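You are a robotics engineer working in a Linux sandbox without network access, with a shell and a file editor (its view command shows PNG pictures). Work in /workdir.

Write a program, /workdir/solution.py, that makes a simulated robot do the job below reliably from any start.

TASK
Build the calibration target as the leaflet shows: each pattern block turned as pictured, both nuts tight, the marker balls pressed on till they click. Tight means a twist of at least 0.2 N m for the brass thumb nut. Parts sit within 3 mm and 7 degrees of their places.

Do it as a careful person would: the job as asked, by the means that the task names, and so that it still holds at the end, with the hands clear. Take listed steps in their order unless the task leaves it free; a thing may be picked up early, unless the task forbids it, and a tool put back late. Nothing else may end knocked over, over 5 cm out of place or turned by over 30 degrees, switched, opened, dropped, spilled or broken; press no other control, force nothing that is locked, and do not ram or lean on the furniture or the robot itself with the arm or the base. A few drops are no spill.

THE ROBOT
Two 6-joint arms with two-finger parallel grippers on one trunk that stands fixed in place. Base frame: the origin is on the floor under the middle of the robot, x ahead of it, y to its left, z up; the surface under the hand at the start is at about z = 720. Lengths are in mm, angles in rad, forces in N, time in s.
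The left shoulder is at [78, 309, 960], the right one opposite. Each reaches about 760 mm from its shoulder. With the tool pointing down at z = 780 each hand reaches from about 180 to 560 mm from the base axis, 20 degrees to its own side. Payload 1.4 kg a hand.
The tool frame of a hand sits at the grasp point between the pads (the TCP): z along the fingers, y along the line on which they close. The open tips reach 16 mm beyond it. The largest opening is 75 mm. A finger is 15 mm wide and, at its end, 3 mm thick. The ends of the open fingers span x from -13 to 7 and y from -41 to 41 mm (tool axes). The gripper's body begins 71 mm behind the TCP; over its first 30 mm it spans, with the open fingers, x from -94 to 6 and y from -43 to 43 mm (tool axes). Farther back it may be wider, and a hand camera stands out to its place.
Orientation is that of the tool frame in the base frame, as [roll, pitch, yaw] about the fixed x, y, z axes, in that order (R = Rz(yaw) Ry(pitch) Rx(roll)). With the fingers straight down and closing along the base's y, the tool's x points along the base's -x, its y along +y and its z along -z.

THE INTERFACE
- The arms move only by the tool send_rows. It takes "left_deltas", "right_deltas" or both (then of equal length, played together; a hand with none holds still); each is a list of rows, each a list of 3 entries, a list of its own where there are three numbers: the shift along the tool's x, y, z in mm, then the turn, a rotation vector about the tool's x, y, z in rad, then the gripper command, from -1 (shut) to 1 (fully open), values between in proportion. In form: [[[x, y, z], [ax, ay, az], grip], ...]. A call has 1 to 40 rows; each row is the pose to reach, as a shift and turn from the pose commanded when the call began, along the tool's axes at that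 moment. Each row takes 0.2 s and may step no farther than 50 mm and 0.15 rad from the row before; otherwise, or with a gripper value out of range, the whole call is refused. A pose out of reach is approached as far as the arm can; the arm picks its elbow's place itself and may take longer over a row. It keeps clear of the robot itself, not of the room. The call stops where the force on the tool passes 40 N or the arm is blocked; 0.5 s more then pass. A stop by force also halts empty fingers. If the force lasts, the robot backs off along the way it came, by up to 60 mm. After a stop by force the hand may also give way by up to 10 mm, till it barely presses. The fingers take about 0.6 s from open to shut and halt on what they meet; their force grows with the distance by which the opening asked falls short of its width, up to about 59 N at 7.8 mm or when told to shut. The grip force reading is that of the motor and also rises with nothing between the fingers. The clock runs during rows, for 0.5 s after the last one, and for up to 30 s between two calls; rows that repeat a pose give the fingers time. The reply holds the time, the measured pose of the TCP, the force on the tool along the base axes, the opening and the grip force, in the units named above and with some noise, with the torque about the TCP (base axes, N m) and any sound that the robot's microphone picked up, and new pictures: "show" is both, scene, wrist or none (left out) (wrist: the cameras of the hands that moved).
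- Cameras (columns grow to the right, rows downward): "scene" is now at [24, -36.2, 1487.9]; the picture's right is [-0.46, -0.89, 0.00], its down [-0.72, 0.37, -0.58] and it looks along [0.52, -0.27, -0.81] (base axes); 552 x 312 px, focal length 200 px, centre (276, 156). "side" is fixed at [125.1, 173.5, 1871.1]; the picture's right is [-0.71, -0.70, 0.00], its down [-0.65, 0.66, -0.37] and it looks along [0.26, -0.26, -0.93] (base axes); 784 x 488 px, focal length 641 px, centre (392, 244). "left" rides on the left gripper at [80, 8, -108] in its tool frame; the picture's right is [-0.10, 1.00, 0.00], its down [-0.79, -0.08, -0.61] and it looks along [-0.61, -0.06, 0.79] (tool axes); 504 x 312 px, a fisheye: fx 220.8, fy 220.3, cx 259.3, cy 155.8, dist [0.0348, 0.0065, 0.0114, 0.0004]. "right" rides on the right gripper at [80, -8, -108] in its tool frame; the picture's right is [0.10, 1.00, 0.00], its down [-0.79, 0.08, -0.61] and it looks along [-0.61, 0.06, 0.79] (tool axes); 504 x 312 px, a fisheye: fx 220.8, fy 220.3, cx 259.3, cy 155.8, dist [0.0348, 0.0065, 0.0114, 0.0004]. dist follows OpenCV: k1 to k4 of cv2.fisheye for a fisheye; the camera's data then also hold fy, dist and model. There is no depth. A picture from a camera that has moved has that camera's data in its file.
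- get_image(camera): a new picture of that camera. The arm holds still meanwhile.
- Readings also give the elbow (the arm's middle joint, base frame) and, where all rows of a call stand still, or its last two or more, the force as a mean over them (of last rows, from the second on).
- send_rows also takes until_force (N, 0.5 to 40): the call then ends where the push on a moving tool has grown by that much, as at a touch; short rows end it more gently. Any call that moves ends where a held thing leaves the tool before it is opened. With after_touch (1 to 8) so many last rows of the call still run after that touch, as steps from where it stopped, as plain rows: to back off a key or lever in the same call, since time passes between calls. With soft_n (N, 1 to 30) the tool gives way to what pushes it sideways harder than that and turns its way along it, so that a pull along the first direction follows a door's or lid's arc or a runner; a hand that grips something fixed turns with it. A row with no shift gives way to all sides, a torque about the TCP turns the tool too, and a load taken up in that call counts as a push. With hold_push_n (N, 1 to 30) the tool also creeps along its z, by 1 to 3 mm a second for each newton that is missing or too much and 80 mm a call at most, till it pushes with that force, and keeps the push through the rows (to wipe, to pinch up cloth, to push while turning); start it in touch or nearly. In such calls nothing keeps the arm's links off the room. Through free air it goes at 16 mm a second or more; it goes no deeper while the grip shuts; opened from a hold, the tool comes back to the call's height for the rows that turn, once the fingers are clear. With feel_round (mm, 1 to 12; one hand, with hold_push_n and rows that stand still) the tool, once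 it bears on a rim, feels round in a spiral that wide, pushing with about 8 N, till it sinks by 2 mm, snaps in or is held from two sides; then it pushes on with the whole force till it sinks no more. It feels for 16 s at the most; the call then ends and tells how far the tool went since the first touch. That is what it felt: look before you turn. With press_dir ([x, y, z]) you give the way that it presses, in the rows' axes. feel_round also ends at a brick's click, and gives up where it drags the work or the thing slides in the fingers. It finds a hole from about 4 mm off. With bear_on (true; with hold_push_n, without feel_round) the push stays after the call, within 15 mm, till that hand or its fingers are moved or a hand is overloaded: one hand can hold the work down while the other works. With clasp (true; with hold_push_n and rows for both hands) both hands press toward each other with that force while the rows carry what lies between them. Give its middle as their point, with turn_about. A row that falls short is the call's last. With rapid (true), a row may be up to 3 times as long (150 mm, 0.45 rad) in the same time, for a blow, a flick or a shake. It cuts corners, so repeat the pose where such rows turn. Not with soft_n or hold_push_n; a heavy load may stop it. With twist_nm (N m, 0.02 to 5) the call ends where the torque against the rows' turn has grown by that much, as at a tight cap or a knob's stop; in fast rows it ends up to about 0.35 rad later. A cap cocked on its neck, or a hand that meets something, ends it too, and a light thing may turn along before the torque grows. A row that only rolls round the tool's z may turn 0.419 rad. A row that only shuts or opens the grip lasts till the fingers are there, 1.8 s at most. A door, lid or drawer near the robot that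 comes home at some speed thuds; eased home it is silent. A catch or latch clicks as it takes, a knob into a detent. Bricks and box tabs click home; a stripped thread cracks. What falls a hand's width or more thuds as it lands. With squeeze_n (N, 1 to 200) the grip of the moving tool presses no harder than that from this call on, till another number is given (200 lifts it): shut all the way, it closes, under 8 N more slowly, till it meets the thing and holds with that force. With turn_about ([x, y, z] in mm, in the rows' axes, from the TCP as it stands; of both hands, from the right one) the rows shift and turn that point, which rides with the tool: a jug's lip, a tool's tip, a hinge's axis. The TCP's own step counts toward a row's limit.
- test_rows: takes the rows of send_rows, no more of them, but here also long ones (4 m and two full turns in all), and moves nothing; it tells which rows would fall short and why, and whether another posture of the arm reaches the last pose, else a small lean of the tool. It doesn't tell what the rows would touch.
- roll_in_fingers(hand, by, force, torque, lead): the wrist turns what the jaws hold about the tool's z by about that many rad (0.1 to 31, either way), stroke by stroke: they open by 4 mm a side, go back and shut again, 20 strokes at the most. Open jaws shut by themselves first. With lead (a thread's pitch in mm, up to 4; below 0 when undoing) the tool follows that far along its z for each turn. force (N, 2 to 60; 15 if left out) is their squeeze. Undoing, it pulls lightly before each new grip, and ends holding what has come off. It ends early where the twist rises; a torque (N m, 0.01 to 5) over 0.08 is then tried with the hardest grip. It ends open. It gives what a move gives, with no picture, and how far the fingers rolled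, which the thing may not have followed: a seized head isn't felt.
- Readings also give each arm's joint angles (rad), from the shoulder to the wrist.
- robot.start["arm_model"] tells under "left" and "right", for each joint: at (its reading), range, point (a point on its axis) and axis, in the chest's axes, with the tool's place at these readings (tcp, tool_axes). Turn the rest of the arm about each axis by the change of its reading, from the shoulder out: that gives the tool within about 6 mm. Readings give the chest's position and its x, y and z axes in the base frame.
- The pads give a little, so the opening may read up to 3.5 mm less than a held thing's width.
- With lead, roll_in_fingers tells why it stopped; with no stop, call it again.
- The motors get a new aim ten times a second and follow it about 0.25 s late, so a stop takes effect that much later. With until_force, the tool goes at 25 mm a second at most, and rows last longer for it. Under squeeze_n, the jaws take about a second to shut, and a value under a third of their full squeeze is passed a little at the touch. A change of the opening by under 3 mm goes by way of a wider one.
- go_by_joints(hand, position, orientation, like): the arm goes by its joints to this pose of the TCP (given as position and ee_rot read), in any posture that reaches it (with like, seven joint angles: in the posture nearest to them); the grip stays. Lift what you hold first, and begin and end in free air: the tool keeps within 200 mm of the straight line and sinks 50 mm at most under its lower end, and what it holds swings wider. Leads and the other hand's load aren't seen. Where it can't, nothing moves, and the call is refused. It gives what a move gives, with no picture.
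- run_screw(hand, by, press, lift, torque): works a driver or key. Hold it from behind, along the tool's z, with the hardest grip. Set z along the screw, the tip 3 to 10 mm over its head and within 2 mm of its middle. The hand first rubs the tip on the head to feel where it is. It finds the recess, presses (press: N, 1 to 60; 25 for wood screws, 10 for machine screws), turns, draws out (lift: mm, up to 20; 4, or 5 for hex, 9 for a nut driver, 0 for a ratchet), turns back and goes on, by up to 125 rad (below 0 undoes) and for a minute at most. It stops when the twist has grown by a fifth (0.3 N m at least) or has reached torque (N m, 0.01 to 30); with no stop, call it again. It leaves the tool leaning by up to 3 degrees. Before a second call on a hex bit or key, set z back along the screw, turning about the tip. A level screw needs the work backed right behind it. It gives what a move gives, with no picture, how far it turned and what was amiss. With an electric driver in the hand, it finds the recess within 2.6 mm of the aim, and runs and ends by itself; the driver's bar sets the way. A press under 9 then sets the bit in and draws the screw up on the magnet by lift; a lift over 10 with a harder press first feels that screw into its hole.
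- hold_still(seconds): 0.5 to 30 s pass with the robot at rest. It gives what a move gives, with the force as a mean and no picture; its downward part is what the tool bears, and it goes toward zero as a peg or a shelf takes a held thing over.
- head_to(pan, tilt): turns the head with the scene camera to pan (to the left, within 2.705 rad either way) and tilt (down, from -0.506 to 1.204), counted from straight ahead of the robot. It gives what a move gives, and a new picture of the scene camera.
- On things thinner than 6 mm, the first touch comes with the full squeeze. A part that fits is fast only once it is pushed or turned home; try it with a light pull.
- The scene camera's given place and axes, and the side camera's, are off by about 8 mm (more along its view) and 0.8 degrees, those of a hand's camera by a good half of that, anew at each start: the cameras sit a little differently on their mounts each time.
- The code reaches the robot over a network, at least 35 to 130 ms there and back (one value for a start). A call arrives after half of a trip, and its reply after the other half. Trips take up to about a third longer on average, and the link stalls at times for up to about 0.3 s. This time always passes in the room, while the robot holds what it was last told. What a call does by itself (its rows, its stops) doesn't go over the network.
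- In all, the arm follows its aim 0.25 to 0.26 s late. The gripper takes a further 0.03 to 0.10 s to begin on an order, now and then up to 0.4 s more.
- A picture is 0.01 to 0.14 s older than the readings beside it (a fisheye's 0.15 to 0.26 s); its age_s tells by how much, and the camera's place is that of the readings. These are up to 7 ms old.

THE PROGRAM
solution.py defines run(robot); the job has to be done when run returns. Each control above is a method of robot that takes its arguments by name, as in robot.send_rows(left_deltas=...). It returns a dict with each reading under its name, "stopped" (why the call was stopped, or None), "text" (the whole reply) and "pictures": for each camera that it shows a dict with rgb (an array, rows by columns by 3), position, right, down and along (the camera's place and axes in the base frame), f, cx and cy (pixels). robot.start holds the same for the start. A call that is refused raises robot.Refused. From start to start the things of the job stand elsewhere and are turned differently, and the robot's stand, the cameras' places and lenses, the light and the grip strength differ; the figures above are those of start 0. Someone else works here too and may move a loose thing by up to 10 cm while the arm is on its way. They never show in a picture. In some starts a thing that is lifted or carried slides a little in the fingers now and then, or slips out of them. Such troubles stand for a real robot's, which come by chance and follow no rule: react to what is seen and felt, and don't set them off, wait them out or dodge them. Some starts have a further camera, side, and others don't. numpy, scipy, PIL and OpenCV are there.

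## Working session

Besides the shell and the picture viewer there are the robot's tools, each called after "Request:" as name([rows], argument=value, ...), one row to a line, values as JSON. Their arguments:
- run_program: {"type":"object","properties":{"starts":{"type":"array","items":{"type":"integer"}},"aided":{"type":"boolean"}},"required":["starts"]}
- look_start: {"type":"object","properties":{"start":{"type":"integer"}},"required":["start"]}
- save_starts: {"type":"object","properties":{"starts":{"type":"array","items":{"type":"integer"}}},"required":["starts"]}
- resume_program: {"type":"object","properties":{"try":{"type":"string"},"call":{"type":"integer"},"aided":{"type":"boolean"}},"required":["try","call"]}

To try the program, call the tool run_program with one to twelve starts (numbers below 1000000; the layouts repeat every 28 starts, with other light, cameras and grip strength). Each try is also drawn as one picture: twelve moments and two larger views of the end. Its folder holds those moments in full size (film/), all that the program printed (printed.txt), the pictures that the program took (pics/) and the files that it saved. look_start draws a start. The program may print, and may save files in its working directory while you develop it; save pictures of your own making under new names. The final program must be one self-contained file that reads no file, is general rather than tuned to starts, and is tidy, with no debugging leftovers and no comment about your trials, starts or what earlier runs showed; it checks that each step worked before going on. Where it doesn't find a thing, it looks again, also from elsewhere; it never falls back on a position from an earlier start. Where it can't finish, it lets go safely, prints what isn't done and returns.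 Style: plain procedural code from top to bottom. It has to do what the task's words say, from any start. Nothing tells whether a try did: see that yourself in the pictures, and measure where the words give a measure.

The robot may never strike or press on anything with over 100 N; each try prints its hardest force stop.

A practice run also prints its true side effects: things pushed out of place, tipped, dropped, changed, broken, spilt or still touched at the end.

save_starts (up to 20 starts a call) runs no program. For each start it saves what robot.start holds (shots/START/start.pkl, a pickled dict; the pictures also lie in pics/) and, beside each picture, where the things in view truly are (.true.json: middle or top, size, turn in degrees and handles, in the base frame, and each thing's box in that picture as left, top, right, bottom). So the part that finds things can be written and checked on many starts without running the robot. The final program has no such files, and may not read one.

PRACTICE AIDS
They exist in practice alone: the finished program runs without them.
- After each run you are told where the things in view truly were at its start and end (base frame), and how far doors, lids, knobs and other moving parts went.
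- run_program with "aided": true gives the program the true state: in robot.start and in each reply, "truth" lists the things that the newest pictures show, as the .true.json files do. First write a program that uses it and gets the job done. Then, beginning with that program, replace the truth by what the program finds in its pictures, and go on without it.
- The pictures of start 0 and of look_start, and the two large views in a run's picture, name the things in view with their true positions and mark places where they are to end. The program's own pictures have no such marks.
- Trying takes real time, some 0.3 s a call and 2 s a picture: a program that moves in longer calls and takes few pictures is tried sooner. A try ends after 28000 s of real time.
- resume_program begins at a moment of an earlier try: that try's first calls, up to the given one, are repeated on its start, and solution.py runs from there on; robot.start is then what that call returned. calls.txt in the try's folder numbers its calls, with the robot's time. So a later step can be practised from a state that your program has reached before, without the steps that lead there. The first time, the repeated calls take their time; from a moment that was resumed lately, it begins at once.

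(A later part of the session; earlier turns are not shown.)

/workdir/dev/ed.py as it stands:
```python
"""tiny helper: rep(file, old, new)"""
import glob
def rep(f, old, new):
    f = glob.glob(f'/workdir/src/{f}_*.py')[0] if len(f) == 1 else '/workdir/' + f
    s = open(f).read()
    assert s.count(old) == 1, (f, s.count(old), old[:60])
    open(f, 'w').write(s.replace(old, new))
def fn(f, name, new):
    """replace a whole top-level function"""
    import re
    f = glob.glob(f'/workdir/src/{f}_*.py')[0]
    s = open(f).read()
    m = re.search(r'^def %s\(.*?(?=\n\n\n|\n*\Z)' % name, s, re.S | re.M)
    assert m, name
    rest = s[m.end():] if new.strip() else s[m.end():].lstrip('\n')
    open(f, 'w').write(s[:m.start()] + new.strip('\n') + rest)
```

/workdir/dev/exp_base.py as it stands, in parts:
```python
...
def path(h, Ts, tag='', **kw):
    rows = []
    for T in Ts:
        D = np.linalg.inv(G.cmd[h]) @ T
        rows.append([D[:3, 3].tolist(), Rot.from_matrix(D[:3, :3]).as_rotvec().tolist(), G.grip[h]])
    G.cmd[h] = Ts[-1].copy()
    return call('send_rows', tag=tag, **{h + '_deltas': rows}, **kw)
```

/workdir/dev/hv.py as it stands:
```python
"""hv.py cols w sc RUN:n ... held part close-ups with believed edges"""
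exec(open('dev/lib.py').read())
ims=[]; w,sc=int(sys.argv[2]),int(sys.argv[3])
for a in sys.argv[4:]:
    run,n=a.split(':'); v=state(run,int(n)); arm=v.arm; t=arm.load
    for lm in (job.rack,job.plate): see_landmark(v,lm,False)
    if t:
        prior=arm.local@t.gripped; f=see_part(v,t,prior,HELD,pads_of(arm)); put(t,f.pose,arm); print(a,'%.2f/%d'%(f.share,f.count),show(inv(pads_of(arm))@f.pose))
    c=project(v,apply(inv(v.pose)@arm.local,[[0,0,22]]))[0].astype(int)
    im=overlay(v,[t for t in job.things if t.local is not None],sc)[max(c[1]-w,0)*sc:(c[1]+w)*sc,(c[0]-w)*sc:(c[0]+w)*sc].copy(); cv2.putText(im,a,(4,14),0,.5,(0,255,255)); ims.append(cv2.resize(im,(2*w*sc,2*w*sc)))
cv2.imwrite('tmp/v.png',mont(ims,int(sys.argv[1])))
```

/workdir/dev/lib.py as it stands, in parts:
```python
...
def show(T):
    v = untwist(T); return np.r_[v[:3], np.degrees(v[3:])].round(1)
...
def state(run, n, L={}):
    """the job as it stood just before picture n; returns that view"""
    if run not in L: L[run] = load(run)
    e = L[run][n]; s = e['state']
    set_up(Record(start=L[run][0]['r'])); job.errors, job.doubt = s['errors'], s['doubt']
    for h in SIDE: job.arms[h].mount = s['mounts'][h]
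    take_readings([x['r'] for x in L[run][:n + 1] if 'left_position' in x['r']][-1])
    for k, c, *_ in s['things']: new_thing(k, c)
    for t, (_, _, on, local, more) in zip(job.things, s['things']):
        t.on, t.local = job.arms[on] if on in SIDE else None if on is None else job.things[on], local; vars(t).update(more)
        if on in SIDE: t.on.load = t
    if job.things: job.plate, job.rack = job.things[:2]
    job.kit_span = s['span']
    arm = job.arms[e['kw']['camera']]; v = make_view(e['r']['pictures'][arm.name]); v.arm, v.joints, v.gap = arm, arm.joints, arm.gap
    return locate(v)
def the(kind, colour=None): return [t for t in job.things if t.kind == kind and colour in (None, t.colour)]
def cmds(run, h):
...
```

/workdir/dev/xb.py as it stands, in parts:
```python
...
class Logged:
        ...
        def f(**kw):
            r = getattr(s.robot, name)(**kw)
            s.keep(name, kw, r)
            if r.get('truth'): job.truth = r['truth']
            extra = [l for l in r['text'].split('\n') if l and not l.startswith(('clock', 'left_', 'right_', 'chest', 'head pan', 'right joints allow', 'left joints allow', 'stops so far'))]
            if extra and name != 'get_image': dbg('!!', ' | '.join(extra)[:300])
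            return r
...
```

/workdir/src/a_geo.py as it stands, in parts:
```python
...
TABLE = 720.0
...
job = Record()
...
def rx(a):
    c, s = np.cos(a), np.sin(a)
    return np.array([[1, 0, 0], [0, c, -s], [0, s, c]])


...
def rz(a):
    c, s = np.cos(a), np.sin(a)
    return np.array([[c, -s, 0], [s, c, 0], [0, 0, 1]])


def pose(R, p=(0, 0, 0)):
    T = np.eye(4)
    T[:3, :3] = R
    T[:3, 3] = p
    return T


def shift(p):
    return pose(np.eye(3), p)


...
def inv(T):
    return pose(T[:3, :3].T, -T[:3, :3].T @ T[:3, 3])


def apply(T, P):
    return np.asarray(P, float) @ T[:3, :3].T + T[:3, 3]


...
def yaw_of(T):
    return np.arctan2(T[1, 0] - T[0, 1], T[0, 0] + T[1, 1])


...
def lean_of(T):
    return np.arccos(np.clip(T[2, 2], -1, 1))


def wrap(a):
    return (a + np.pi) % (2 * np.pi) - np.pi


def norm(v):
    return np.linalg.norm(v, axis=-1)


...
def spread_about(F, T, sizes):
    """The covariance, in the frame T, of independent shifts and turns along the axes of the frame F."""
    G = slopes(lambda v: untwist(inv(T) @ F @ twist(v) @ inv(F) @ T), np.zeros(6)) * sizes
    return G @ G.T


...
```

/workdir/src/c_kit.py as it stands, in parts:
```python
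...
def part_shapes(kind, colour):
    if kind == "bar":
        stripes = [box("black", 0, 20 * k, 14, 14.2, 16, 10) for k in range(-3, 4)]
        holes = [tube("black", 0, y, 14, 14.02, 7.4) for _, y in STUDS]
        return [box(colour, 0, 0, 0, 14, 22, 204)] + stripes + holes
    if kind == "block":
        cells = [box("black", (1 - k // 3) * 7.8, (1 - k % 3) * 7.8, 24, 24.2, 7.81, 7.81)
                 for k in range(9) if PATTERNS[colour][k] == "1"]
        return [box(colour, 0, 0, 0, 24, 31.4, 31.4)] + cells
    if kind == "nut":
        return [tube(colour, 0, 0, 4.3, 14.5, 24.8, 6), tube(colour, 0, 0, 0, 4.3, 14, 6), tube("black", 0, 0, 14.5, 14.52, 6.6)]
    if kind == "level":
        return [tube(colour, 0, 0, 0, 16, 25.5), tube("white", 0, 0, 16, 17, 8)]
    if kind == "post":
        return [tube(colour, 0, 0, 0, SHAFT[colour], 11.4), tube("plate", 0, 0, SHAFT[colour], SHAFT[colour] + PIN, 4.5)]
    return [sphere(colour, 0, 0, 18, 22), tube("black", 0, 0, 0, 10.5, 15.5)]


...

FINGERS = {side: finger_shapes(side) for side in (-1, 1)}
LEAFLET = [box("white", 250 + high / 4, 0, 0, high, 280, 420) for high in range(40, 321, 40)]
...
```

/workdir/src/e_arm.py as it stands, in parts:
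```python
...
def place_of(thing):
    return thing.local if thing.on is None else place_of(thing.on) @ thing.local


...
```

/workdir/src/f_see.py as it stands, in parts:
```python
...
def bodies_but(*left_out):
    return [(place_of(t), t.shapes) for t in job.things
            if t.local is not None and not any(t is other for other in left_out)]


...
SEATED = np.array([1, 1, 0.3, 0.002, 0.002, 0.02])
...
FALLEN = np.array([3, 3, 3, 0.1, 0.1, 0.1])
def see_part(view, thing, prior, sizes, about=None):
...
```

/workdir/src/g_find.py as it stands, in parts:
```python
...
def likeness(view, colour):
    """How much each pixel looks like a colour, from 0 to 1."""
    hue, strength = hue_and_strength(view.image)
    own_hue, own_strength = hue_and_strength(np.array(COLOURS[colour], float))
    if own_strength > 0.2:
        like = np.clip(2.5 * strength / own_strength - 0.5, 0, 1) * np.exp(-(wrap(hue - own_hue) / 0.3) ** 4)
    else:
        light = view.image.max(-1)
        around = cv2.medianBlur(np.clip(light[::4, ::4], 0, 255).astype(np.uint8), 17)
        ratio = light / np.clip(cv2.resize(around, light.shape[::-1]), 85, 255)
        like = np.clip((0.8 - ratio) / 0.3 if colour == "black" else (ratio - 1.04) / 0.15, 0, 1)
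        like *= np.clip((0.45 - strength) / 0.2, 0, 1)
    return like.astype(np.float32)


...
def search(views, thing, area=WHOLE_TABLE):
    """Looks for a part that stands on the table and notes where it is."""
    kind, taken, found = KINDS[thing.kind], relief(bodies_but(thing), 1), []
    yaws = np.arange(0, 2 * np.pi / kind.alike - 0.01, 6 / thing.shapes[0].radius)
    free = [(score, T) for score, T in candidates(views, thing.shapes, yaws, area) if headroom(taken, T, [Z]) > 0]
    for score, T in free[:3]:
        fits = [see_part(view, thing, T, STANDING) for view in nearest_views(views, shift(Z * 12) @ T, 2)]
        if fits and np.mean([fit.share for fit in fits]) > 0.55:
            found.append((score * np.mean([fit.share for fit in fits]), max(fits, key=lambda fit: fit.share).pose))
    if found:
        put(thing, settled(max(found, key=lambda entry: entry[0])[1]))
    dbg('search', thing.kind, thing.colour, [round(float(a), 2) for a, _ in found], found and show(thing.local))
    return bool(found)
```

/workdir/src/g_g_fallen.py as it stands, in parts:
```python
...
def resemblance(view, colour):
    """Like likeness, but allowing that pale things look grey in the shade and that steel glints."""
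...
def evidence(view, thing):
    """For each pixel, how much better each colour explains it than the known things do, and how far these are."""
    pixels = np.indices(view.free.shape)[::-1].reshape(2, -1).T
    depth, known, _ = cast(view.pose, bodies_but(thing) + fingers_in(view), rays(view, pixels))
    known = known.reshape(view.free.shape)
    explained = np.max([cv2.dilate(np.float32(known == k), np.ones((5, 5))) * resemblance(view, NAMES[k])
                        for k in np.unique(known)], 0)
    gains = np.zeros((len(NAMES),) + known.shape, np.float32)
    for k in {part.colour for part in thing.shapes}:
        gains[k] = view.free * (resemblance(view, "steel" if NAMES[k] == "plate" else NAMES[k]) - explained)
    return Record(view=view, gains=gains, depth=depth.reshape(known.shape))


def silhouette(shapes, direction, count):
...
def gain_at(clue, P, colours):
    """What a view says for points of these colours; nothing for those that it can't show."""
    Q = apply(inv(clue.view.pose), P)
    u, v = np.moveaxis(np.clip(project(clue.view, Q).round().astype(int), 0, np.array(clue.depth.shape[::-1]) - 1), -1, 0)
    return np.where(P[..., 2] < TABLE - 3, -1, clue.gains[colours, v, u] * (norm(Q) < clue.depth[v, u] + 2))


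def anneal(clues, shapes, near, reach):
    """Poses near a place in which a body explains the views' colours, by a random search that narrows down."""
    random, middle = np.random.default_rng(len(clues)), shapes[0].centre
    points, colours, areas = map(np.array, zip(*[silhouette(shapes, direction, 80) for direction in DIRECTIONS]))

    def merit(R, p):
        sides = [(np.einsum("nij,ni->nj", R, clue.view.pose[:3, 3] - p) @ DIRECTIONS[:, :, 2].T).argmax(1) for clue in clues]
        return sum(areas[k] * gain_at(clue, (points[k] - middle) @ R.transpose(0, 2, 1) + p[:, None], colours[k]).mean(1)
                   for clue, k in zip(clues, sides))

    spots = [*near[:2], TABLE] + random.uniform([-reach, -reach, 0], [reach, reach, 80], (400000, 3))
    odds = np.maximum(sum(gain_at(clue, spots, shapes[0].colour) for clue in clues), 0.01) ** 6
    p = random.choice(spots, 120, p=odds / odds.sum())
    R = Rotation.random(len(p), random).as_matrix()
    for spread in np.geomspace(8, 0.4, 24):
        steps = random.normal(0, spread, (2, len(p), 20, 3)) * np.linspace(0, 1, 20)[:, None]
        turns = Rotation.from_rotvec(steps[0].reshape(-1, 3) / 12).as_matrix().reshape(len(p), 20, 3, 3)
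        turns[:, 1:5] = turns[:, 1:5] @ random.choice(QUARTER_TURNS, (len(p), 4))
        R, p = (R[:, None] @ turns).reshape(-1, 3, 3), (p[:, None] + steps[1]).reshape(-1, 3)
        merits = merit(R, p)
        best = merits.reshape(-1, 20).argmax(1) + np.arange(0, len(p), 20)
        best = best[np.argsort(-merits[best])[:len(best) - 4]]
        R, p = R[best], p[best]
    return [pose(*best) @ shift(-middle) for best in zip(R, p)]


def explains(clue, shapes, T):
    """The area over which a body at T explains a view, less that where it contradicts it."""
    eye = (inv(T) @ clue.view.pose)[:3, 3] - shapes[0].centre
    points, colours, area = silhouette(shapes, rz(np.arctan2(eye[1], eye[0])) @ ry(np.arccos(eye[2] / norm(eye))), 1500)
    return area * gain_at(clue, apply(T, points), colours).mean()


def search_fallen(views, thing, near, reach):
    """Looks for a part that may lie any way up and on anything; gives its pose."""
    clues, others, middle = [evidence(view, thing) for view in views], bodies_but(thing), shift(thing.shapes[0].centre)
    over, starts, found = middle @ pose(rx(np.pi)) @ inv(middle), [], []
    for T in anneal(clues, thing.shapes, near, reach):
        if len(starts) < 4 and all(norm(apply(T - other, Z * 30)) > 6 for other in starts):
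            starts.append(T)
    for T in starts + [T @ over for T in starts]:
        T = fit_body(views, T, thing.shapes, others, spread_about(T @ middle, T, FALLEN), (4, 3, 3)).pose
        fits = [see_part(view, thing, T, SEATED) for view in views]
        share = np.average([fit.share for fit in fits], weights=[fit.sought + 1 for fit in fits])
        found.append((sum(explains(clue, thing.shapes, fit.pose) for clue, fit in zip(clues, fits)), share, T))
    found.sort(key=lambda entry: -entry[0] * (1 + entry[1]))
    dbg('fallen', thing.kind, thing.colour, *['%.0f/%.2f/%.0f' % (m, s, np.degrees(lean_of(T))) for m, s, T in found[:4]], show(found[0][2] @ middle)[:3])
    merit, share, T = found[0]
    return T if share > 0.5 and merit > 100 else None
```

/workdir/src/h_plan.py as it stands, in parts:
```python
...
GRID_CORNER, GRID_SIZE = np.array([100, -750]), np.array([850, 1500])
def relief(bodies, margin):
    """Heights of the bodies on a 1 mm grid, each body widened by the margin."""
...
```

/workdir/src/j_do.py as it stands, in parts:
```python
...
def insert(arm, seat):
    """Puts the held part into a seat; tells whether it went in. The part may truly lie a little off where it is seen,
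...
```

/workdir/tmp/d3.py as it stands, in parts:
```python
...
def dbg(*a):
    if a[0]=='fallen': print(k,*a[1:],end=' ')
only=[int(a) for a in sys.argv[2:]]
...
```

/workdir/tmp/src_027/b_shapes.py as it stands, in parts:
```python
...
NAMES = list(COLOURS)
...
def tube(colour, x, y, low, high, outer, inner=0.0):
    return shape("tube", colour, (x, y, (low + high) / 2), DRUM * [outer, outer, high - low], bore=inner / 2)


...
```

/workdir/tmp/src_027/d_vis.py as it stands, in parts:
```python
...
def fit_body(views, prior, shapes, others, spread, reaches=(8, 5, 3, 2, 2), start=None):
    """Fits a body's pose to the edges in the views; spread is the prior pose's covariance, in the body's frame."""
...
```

View /workdir/tmp/v.png

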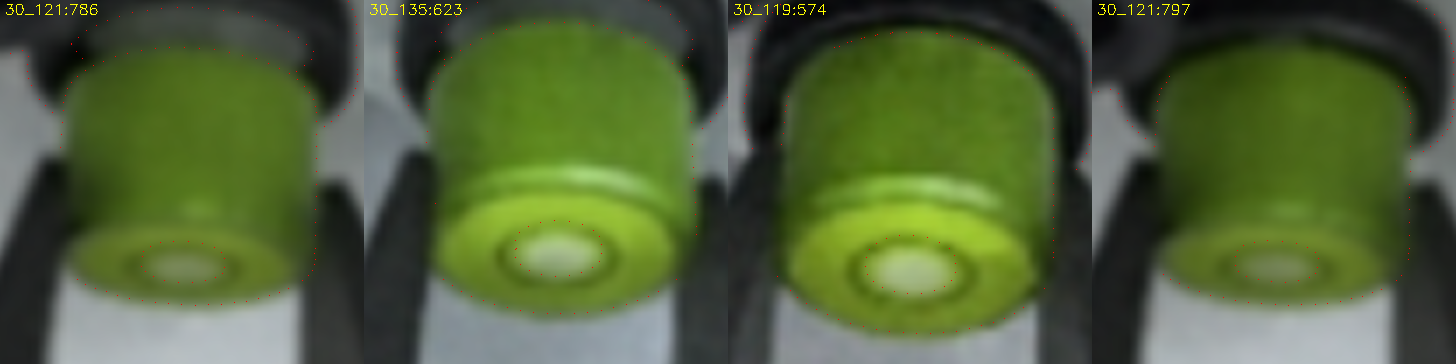

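```bash
cd /workdir; export OMP_NUM_THREADS=1 OPENBLAS_NUM_THREADS=1; mv src/g_g_fallen.py src/g_h_fallen.py; mv src/g_h_fallen.py src/g_g_fallen.py; python3 - <<'E'
import sys; sys.path.insert(0,'dev')
from ed import *
G='src/g_find.py'; F='src/g_g_fallen.py'
rep('c','tube("white", 0, 0, 16, 17, 8)]','tube("white", 0, 0, 16.3, 16.32, 6.2)]')
rep('c','''return [tube(colour, 0, 0, 4.3, 14.5, 24.8, 6), tube(colour, 0, 0, 0, 4.3, 14, 6), tube("black", 0, 0, 14.5, 14.52, 6.6)]''',
'''return [tube(colour, 0, 0, 4.3, 14.5, 24.8), tube(colour, 0, 0, 0, 4.3, 14), tube("black", 0, 0, -0.02, 14.52, 6.6)]''')
rep(G,'''    if own_strength > 0.2:
        like = np.clip(2.5 * strength / own_strength - 0.5, 0, 1) * np.exp(-(wrap(hue - own_hue) / 0.3) ** 4)
    else:
        light = view.image.max(-1)
        around = cv2.medianBlur(np.clip(light[::4, ::4], 0, 255).astype(np.uint8), 17)
''','''    light = view.image.max(-1)
    if own_strength > 0.2:
        like = np.clip(2.5 * strength / own_strength - 0.5, 0, 1) * np.exp(-(wrap(hue - own_hue) / 0.3) ** 4)
        like *= np.clip(4 * light / (cv2.dilate(like * light, np.ones((13, 13))) + 1) - 1, 0, 1)
    else:
        around = cv2.medianBlur(np.where(light < 60, 128, light.clip(0, 255))[::4, ::4].astype(np.uint8), 17)
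''')
rep(G,'''        if fits and np.mean([fit.share for fit in fits]) > 0.55:
            found.append((score * np.mean([fit.share for fit in fits]), max(fits, key=lambda fit: fit.share).pose))
''','''        if fits and np.mean([fit.share for fit in fits]) > 0.55 and all(headroom(taken, fit.pose, [Z * 8]) > 0 for fit in fits):
            found.append((score * np.mean([fit.share for fit in fits]), max(fits, key=lambda fit: fit.share).pose))
''')
rep(F,'''        gains[k] = view.free * (resemblance(view, "steel" if NAMES[k] == "plate" else NAMES[k]) - explained)
''','''        gains[k] = view.free * (resemblance(view, "steel" if NAMES[k] == "plate" else NAMES[k]) - explained)
        if NAMES[k] == "pearl":
            gains[k] -= cv2.GaussianBlur(gains[k].clip(0), (0, 0), 14)
''')
rep(F,'''    odds = np.maximum(sum(gain_at(clue, spots, shapes[0].colour) for clue in clues), 0.01) ** 6
''','''    spots = spots[(clearances(relief([], 1), spots) > 0) & (clearances(ground, spots) < 25)]
    odds = np.maximum(sum(gain_at(clue, spots, shapes[0].colour) for clue in clues), 0.01) ** 6
''')
rep(F,"def anneal(clues, shapes, near, reach):","def anneal(clues, shapes, ground, near, reach):")
rep(F,"anneal(clues, thing.shapes, near, reach)","anneal(clues, thing.shapes, relief(others, 12), near, reach)")
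rep(F,"[reach, reach, 80]","[reach, reach, 140]")
fn('h','headroom','''
def clearances(heights, P):
    cells = np.clip((P[:, :2] - GRID_CORNER).round().astype(int), 0, GRID_SIZE - 1)
    return P[:, 2] - heights[cells[:, 0], cells[:, 1]]


def headroom(heights, T, points):
    """How far the points of a body at T are above a relief at the least."""
    return clearances(heights, apply(T, points)).min()
''')
rep('dev/lib.py',"    job.kit_span = s['span']\n","    job.kit_span = s['span']\n    first = [x['state']['things'][0][3] for x in L[run][1:n + 1] if x['state']['things']]\n    if first: job.keep_off.append((first[0], LEAFLET))\n")
E
python3 dev/hv.py 4 26 7 30_121:786 30_135:623 30_119:574 30_121:797
(python3 tmp/d3.py 31_112 > tmp/o112.txt 2>&1 &) ; timeout 560 python3 tmp/d3.py 31_113 > tmp/o113.txt 2>&1; sleep 15; cat tmp/o112.txt tmp/o113.txt
```

```text
30_121:786 0.70/68 [  1.3  -0.5 -16.7  -0.1   1.1  -0.1]
30_135:623 0.87/82 [ -0.2  -0.3 -17.   -0.6   1.4 -15.3]
30_119:574 0.69/47 [  0.9   0.1 -15.7   0.4   1.5   0.2]
30_121:797 0.63/57 [  1.5  -0.4 -16.8  -0.3   0.3  -0.1]
0 post red 1147/0.99/90 1098/0.88/90 [616.5 -72.4 725.8] 3s
1 block yellow 3165/0.98/1 2773/0.97/179 2772/0.97/179 2703/0.81/1 [ 355.7 -315.4  733.7] 4s
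2 block orange 2967/1.00/2 2603/0.99/177 2717/0.90/1 2605/0.86/170 [ 416.8 -335.6  732.5] 4s
3 nut brass 6/0.34/40 5/0.48/36 5/0.34/140 4/0.65/168 [ 352.6 -306.1  732. ] 3s
4 block purple 2336/0.99/1 1971/0.99/178 1944/1.00/179 1789/0.56/134 [ 446.7 -296.6  733.2] 4s
5 post blue 1355/0.95/0 1325/0.98/180 [489.8 -14.2 771.8] 3s
6 post black 2080/1.00/104 2064/1.00/104 2058/1.00/104 2048/1.00/104 [ 545.7 -177.3  736.7] 3s
7 post blue 1305/0.99/92 1306/0.98/92 1298/0.99/90 1296/0.99/90 [392.2  48.9 726.7] 3s
8 block green 2504/0.95/3 2466/0.93/3 2454/0.90/3 2078/0.97/177 [395.5 -32.4 757. ] 4s
9 level lime 1478/0.90/175 1391/0.62/5 1457/0.47/128 1412/0.46/114 [ 452.2 -170.8  745.4] 4s
10 block white 1565/0.91/1 919/0.79/179 1116/0.22/43 1051/0.28/46 [ 396.8 -101.1  755. ] 4s
11 nut brass 1267/0.98/4 1258/0.95/7 1258/0.87/168 1247/0.86/169 [ 414.3 -182.6  745.6] 3s
12 post red 1573/0.87/91 1484/0.77/90 [543.7 213.5 733. ] 2s
13 ball pearl 652/0.33/146 599/0.36/165 571/0.36/140 600/0.27/127 [ 528.9 -185.7  728.2] 3s
14 ball pearl 406/0.87/6 -351/0.22/173 [338.6  57.5 739.8] 3s
15 ball pearl 435/0.93/18 421/0.34/118 382/0.30/116 355/0.27/106 [508.  -59.  771.6] 3s
16 ball pearl 438/0.78/3 452/0.30/123 436/0.21/133 -109/0.12/55 [552.6  32.2 737.6] 3s
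17 ball pearl 597/0.82/81 550/0.70/91 -235/0.27/79 -289/0.31/104 [511.1  46.4 730.6] 3s
18 bar white 6373/0.81/11 6521/0.77/1 6435/0.72/6 6290/0.58/20 [282.    1.5 731.8] 4s
0 block orange 2911/0.98/0 2915/0.96/1 2890/0.97/1 2753/0.97/179 [ 537.8 -217.7  730.9] 4s
1 block yellow 1380/0.95/89 1304/1.00/90 1338/0.83/97 1308/0.61/141 [ 444.4 -229.5  736.3] 4s
2 level lime 1520/0.83/87 1522/0.78/86 1504/0.74/93 1477/0.73/176 [503.4 -29.4 744. ] 4s
3 block green 2552/0.92/1 2192/0.87/179 [385.4  83.5 756. ] 3s
4 post blue 1144/1.00/180 1140/0.99/180 1137/0.99/180 1139/0.97/0 [528.6 248.1 766.7] 3s
5 post red 463/0.92/180 454/0.94/180 447/0.88/0 442/0.88/0 [542.3 214.8 755.2] 3s
6 post red 766/0.88/0 762/0.89/1 745/0.92/179 745/0.91/179 [507.6  57.4 760.7] 3s
7 block purple 2882/0.87/128 2834/0.89/131 2807/0.65/153 2688/0.46/124 [412.  -44.2 753.8] 4s
8 post black 1609/0.66/107 1597/0.65/107 1548/0.54/73 1634/0.44/75 [581.5 220.4 740.2] 3s
9 post blue 1468/0.98/102 1467/0.98/102 1431/0.91/77 1428/0.91/77 [551.7  88.4 737. ] 3s
10 nut brass 1173/0.88/3 1183/0.86/10 1175/0.87/6 1182/0.79/171 [ 446.4 -121.4  744. ] 3s
11 block white 1737/0.90/1 1277/0.64/167 1268/0.45/122 1452/0.26/57 [354.3 187.7 734. ] 4s
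12 nut brass 1017/0.85/88 902/0.57/91 [462.4 -57.5 744.3] 3s
13 ball pearl 828/0.99/1 191/0.44/179 [428.1 338.4 749.5] 3s
14 ball pearl 896/0.93/72 73/0.42/109 [504.8 201.  742.6] 3s
15 ball pearl 760/0.82/59 756/0.74/77 716/0.68/94 278/0.54/81 [505.  237.4 750.3] 3s
16 ball pearl 773/0.84/113 -199/0.31/67 [480.9 168.3 732.5] 3s
17 ball pearl 476/0.88/23 -59/0.37/156 [477.8 -64.1 772.6] 3s
```

```bash
cd /workdir; export OMP_NUM_THREADS=1 OPENBLAS_NUM_THREADS=1; python3 - <<'E'
import sys; sys.path.insert(0,'dev')
from ed import *
G='src/g_find.py'; F='src/g_g_fallen.py'
rep('c',', tube("white", 0, 0, 16.3, 16.32, 6.2)]',']')
rep('c','FINGERS = {side','MARKS = {"level": [tube("white", 0, 0, 16.3, 16.32, 6.2)]}\nFINGERS = {side')
rep('h','''    cells = np.clip((P[:, :2] - GRID_CORNER).round().astype(int), 0, GRID_SIZE - 1)
    return P[:, 2] - heights[cells[:, 0], cells[:, 1]]''','''    cells = np.clip((P[..., :2] - GRID_CORNER).round().astype(int), 0, GRID_SIZE - 1)
    return P[..., 2] - heights[cells[..., 0], cells[..., 1]]''')
rep(F,"    return Record(view=view, gains=gains, depth=depth.reshape(known.shape))",
'''    floor = relief([(place_of(base), base.shapes[:1]) for base in (job.plate, job.rack)], 1)
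    return Record(view=view, gains=gains, depth=depth.reshape(known.shape), floor=floor)''')
rep(F,"np.where(P[..., 2] < TABLE - 3, -1,","np.where(clearances(clue.floor, P) < -3, -1,")
rep(F,"spots[(clearances(relief([], 1), spots) > 0) & (clearances(ground, spots) < 25)]","spots[clearances(ground, spots) < 25]")
s=open(F).read(); s=s[:s.index('def search_fallen')]+'''def search_fallen(views, thing, near, reach):
    """Looks for a lost part that may lie any way up and on anything; gives its pose."""
    thing = Record(kind=thing.kind, shapes=thing.shapes + MARKS.get(thing.kind, []))
    clues, others, middle = [evidence(view, thing) for view in views], bodies_but(), shift(thing.shapes[0].centre)
    over, starts, found = middle @ pose(rx(np.pi)) @ inv(middle), [], []
    for T in anneal(clues, thing.shapes, relief(others, 12), near, reach):
        if len(starts) < 8 and all(norm(apply(T - other, Z * 30)) > 6 for other in starts):
            starts.append(T)
    upright = pose(rz(yaw_of(starts[0])), (starts[0] @ middle)[:3, 3]) @ inv(middle)
    for T in [upright] + starts + [T @ over for T in starts]:
        T = fit_body(views, T, thing.shapes, others, spread_about(T @ middle, T, FALLEN), (4, 3, 3)).pose
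        fits = [see_part(view, thing, T, SEATED) for view in views]
        share = np.average([fit.share for fit in fits], weights=[fit.sought + 1 for fit in fits])
        area = sum(explains(clue, thing.shapes, fit.pose) for clue, fit in zip(clues, fits))
        likely = 1.1 if thing.kind in ("post", "ball") and lean_of(T) < 0.3 else 1
        found.append(Record(merit=area * (0.5 + share) * likely, sure=share > 0.55 and area > 100, pose=T))
        found[-1].say = '%.0f/%.2f/%.0f' % (area, share, np.degrees(lean_of(T))); dbg()
    dbg('fallen', thing.kind, *[f.say for f in sorted(found, key=lambda f: -f.merit)[:5]], show(max(found, key=lambda f: f.merit).pose @ middle)[:3])
    return max((entry for entry in found if entry.sure), key=lambda entry: entry.merit, default=Record(pose=None)).pose


'''
open(F,'w').write(s)
rep('tmp/d3.py',"if a[0]=='fallen'","if a and a[0]=='fallen'")
E
(python3 tmp/d3.py 31_112 > tmp/o112.txt 2>&1 &) ; timeout 560 python3 tmp/d3.py 31_113 > tmp/o113.txt 2>&1; sleep 15; cat tmp/o112.txt tmp/o113.txt
```

```text
0 post 1156/0.99/91 1107/0.86/89 -153/0.31/7 [616.4 -72.4 725.7] 4s
1 block 3165/0.98/1 3160/0.98/1 2773/0.97/179 2772/0.97/179 2703/0.81/1 [ 355.7 -315.4  733.7] 5s
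2 block 2967/1.00/2 2966/1.00/2 2603/0.99/177 2717/0.90/1 2605/0.86/170 [ 416.8 -335.6  732.5] 4s
3 nut 7/0.69/126 7/0.68/44 8/0.44/136 6/0.67/128 6/0.67/52 [ 357.2 -302.8  728.8] 4s
4 block 2336/1.00/1 2336/0.99/1 1971/0.99/178 1944/1.00/179 1869/0.63/112 [ 446.7 -296.6  733.2] 5s
5 post 1352/0.95/0 1345/0.95/0 1346/0.94/0 1293/0.97/180 1293/0.97/180 [489.8 -14.2 771.6] 3s
6 post 2064/1.00/104 2070/0.99/104 2059/1.00/104 2056/1.00/104 2056/1.00/104 [ 545.6 -177.3  736.9] 5s
7 post 1310/0.99/93 1270/0.99/92 1283/0.98/91 1266/0.98/91 1231/0.94/87 [391.9  49.4 726.6] 4s
8 block 2498/0.94/3 2479/0.92/3 2472/0.92/3 2461/0.92/3 2455/0.89/3 [395.5 -32.2 757. ] 4s
9 level 1471/0.91/175 1479/0.85/171 1390/0.61/5 1387/0.60/5 1393/0.57/8 [ 452.2 -170.8  745.3] 5s
10 block 1569/0.91/1 1561/0.91/1 1563/0.91/1 1556/0.86/3 925/0.79/179 [ 396.8 -101.1  755. ] 7s
11 nut 1264/0.97/5 1262/0.97/3 1263/0.95/7 1256/0.88/12 1261/0.88/169 [ 414.3 -182.6  745.6] 5s
12 post 1578/0.87/91 1489/0.78/90 -308/0.07/3 [543.7 213.5 733. ] 3s
13 ball 495/0.74/147 570/0.35/143 538/0.36/168 425/0.41/128 474/0.24/151 [ 520.  -183.1  747.2] 4s
14 ball 403/0.85/6 404/0.84/5 -351/0.22/173 [338.5  57.5 740.2] 4s
15 ball 441/0.99/0 441/0.96/12 -188/0.33/172 [508.  -59.1 771.7] 5s
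16 ball 441/0.81/2 442/0.80/2 -511/0.17/177 [552.6  32.3 737.5] 5s
17 ball 601/0.82/79 581/0.79/85 75/0.50/4 -286/0.27/87 -292/0.30/107 [511.1  46.4 730.7] 3s
18 bar 6562/0.78/4 6440/0.80/11 6427/0.80/11 6201/0.60/21 6283/0.58/21 [282.5   1.7 732.3] 7s
0 block 2911/0.98/0 2915/0.96/1 2890/0.97/1 2903/0.95/1 2753/0.97/179 [ 537.8 -217.7  730.9] 6s
1 block 1348/0.99/92 1380/0.95/89 1304/1.00/90 1358/0.90/89 1338/0.83/97 [ 445.3 -230.   734.9] 5s
2 level 1521/0.84/87 1479/0.77/101 1499/0.75/94 1437/0.71/167 1464/0.68/109 [503.4 -29.4 744. ] 6s
3 block 2559/0.92/1 2552/0.92/1 2548/0.92/1 2185/0.87/179 2190/0.87/179 [385.3  83.6 756.1] 4s
4 post 1138/0.97/0 1130/0.97/0 1126/0.97/0 1126/0.97/0 1101/0.99/180 [528.6 248.1 766.8] 4s
5 post 448/0.89/0 443/0.88/0 445/0.93/180 [542.3 214.7 755.8] 3s
6 post 763/0.89/0 763/0.89/0 723/0.92/179 [507.6  57.3 760.6] 3s
7 block 2846/0.91/131 2805/0.65/153 2043/0.57/49 2266/0.41/27 2193/0.40/21 [412.  -44.6 755. ] 4s
8 post 1624/0.68/106 1620/0.67/107 1610/0.66/107 1555/0.55/74 1673/0.44/76 [581.6 220.4 739.8] 4s
9 post 1468/0.98/102 1467/0.98/102 1463/0.98/102 1429/0.91/77 1430/0.90/77 [551.9  88.3 736.9] 5s
10 nut 1175/0.89/0 1170/0.88/2 1170/0.87/6 1174/0.84/174 1184/0.82/12 [ 446.3 -121.4  744.2] 5s
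11 block 1709/0.84/3 1705/0.82/3 1205/0.73/174 1240/0.52/108 1304/0.46/70 [354.3 187.2 733.9] 7s
12 nut 1030/0.87/92 1020/0.84/89 918/0.59/88 942/0.52/81 723/0.38/2 [462.5 -57.4 743.8] 4s
13 ball 827/0.97/1 825/0.97/1 201/0.45/177 [428.1 338.4 749.5] 3s
14 ball 901/0.93/72 511/0.99/0 68/0.40/109 [504.8 201.  742.6] 3s
15 ball 780/0.98/1 757/0.73/77 177/0.49/110 [505.2 237.5 750.4] 4s
16 ball 783/0.85/110 772/0.82/114 145/0.59/1 -192/0.31/67 -225/0.24/74 [480.8 168.3 732.9] 4s
17 ball 482/0.95/13 485/0.85/4 -78/0.41/166 [478.  -63.9 772.7] 4s
```

```bash
cd /workdir; export OMP_NUM_THREADS=1 OPENBLAS_NUM_THREADS=1; python3 - <<'E'
import glob,re,numpy as np,collections
np.set_printoptions(precision=2,suppress=True,linewidth=200)
S=collections.defaultdict(list); snap=[]
for f in sorted(glob.glob('runs/02[79]*/dbg.txt')+glob.glob('runs/030*/dbg.txt')):
    L=open(f).read().split('\n'); h=[]
    for i,l in enumerate(L):
        if ' sits ' in l and '[' in l:
            k=L[i-1].split()[1]; a=l.split(); sh,n=a[2].split('/'); v=np.array(l.split('[')[1].strip(' ]').split(),float)
            S[k].append((float(sh),int(n),np.hypot(*v[:2]),v[2],np.hypot(*v[3:5]),f.split('/')[1][1:].replace('start','')+a[0]))
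        if 'MOVE' in l: kind=l.split()[2]; h=[]
        if '   at ' in l and kind=='ball':
            h.append(float(l.split('[')[1].split()[2]))
            if 'snap' in l: snap.append(h[-2:])
for k,v in S.items():
    A=np.array([x[:5] for x in v]); print(k,len(v),'pct 2,10,50,90,98'); print(np.percentile(A,[2,10,50,90,98],axis=0).T)
    print([(x[0],x[1],x[3],x[5]) for x in sorted(v)[:4]])
s=np.array([x for x in snap if len(x)==2]); print(len(s),np.sort(s[:,0])[:15],np.sort(s[:,1])[[0,1,5,len(s)//2,-5,-2,-1]])
E
```

```text
bar 17 pct 2,10,50,90,98
[[  0.01   0.06   1.     1.     1.  ]
 [  0.96   9.6  433.   447.4  449.36]
 [  0.03   0.1    0.86   1.02   1.18]
 [ -1.27  -1.14  -0.8    0.96   2.47]
 [  0.     0.     0.6    1.39   1.98]]
[(0.0, 0, np.float64(0.0), '30_130#59'), (0.04, 14, np.float64(2.5), '27_27#286'), (0.07, 3, np.float64(2.4), '27_3#197'), (0.94, 411, np.float64(-0.6), '27_16#115')]
nut 33 pct 2,10,50,90,98
[[ 0.    0.22  0.98  1.    1.  ]
 [ 0.   12.2  61.   66.8  68.72]
 [ 0.    0.    0.14  0.22  0.28]
 [-0.24 -0.08  0.1   0.58  0.6 ]
 [ 0.    0.1   0.45  0.85  0.92]]
[(0.0, 0, np.float64(0.0), '27_27#393'), (0.0, 0, np.float64(0.0), '27_3#299'), (0.02, 1, np.float64(0.2), '27_27#400'), (0.05, 3, np.float64(-0.3), '27_3#292')]
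block 81 pct 2,10,50,90,98
[[  0.02   0.75   0.96   1.     1.  ]
 [  0.6   77.   102.   121.   128.2 ]
 [  0.     0.     0.2    0.36   0.45]
 [ -2.26  -1.5   -0.9   -0.4    1.46]
 [  0.     0.28   0.67   1.2    1.67]]
[(0.0, 0, np.float64(0.0), '27_25#610'), (0.0, 0, np.float64(-0.0), '27_3#626'), (0.03, 1, np.float64(1.1), '27_3#796'), (0.11, 2, np.float64(-2.5), '27_3#981')]
level 14 pct 2,10,50,90,98
[[ 0.81  0.87  0.99  1.    1.  ]
 [35.52 37.9  43.5  45.7  46.74]
 [ 0.    0.03  0.17  0.29  0.39]
 [-0.17  0.02  0.6   0.8   0.87]
 [ 0.56  0.73  0.99  1.17  1.63]]
[(0.8, 37, np.float64(0.6), '27_8#657'), (0.85, 35, np.float64(-0.2), '27_3#1090'), (0.91, 41, np.float64(0.7), '30_130#593'), (0.93, 40, np.float64(0.5), '27_16#705')]
post 89 pct 2,10,50,90,98
[[ 0.82  0.87  0.96  0.99  1.  ]
 [49.28 54.8  82.   93.2  98.24]
 [ 0.    0.    0.1   0.22  0.85]
 [-1.42 -1.2  -1.   -0.2   0.42]
 [ 0.    0.1   0.22  0.54  0.64]]
[(0.0, 0, np.float64(0.0), '27_18#1561'), (0.8, 47, np.float64(-1.2), '27_3#1212'), (0.82, 50, np.float64(-1.2), '27_27#1088'), (0.85, 53, np.float64(-1.2), '27_25#744')]
86 [-1.  -0.6 -0.2 -0.2  0.   0.   0.1  0.2  0.2  0.2  0.2  0.2  0.3  0.3  0.3] [-2.  -1.7 -1.  -0.2 10.8 11.5 12.1]
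```

```bash
cd /workdir; export OMP_NUM_THREADS=1 OPENBLAS_NUM_THREADS=1; cp -r src tmp/src_031; python3 - <<'E'
import glob,re,numpy as np,collections
np.set_printoptions(precision=2,suppress=True,linewidth=200)
S=collections.defaultdict(list); pushes=[]
for f in sorted(glob.glob('runs/02[79]*/dbg.txt')+glob.glob('runs/030*/dbg.txt')):
    L=open(f).read().split('\n'); want=None
    for i,l in enumerate(L):
        a=l.split()
        if 'MOVE' in l: want=(a[2],a[3]); seen=set(); kind=a[2]; low=0
        elif want and len(a)>2 and a[1]==want[0] and a[0] not in seen:
            seen.add(a[0]); S[want if want[1]=='white' else want[0]].append(float(a[2].split('/')[0]))
            if len(seen)==2: want=None
        if '   at ' in l and kind=='ball':
            if float(l.split('[')[1].split()[2])<3:
                low+=1
                if 'snap' in l: pushes.append((low,float(l.split('[')[2].split(']')[0].split()[2])))
for k,v in S.items(): print(k,len(v),np.sort(v)[:16],np.median(v))
print(collections.Counter(p for p,_ in pushes), np.percentile([f for _,f in pushes],[5,50,95,100]))
E
```

```text
('bar', 'white') 79 [0.02 0.04 0.14 0.18 0.8  0.81 0.82 0.82 0.88 0.9  0.92 0.93 0.95 0.95 0.97 0.98] 1.0
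nut 123 [0.   0.92 0.94 0.94 0.96 0.96 0.96 0.96 0.96 0.96 0.96 0.96 0.97 0.97 0.97 0.97] 1.0
block 252 [0.   0.   0.   0.74 0.77 0.83 0.85 0.86 0.87 0.87 0.87 0.88 0.88 0.88 0.9  0.9 ] 1.0
('block', 'white') 58 [0.82 0.83 0.84 0.84 0.85 0.86 0.86 0.86 0.87 0.87 0.87 0.87 0.88 0.88 0.88 0.88] 0.9
level 45 [0.   0.9  0.94 0.95 0.96 0.96 0.96 0.96 0.96 0.97 0.97 0.97 0.97 0.97 0.98 0.98] 1.0
post 182 [0.   0.33 0.55 0.65 0.68 0.69 0.72 0.73 0.73 0.74 0.74 0.74 0.74 0.75 0.75 0.75] 0.88
ball 214 [0.04 0.05 0.8  0.83 0.84 0.87 0.88 0.89 0.89 0.89 0.9  0.9  0.9  0.91 0.92 0.93] 0.99
Counter({3: 29, 2: 18, 1: 13, 4: 13, 5: 2}) [1. 4. 5. 6.]
```

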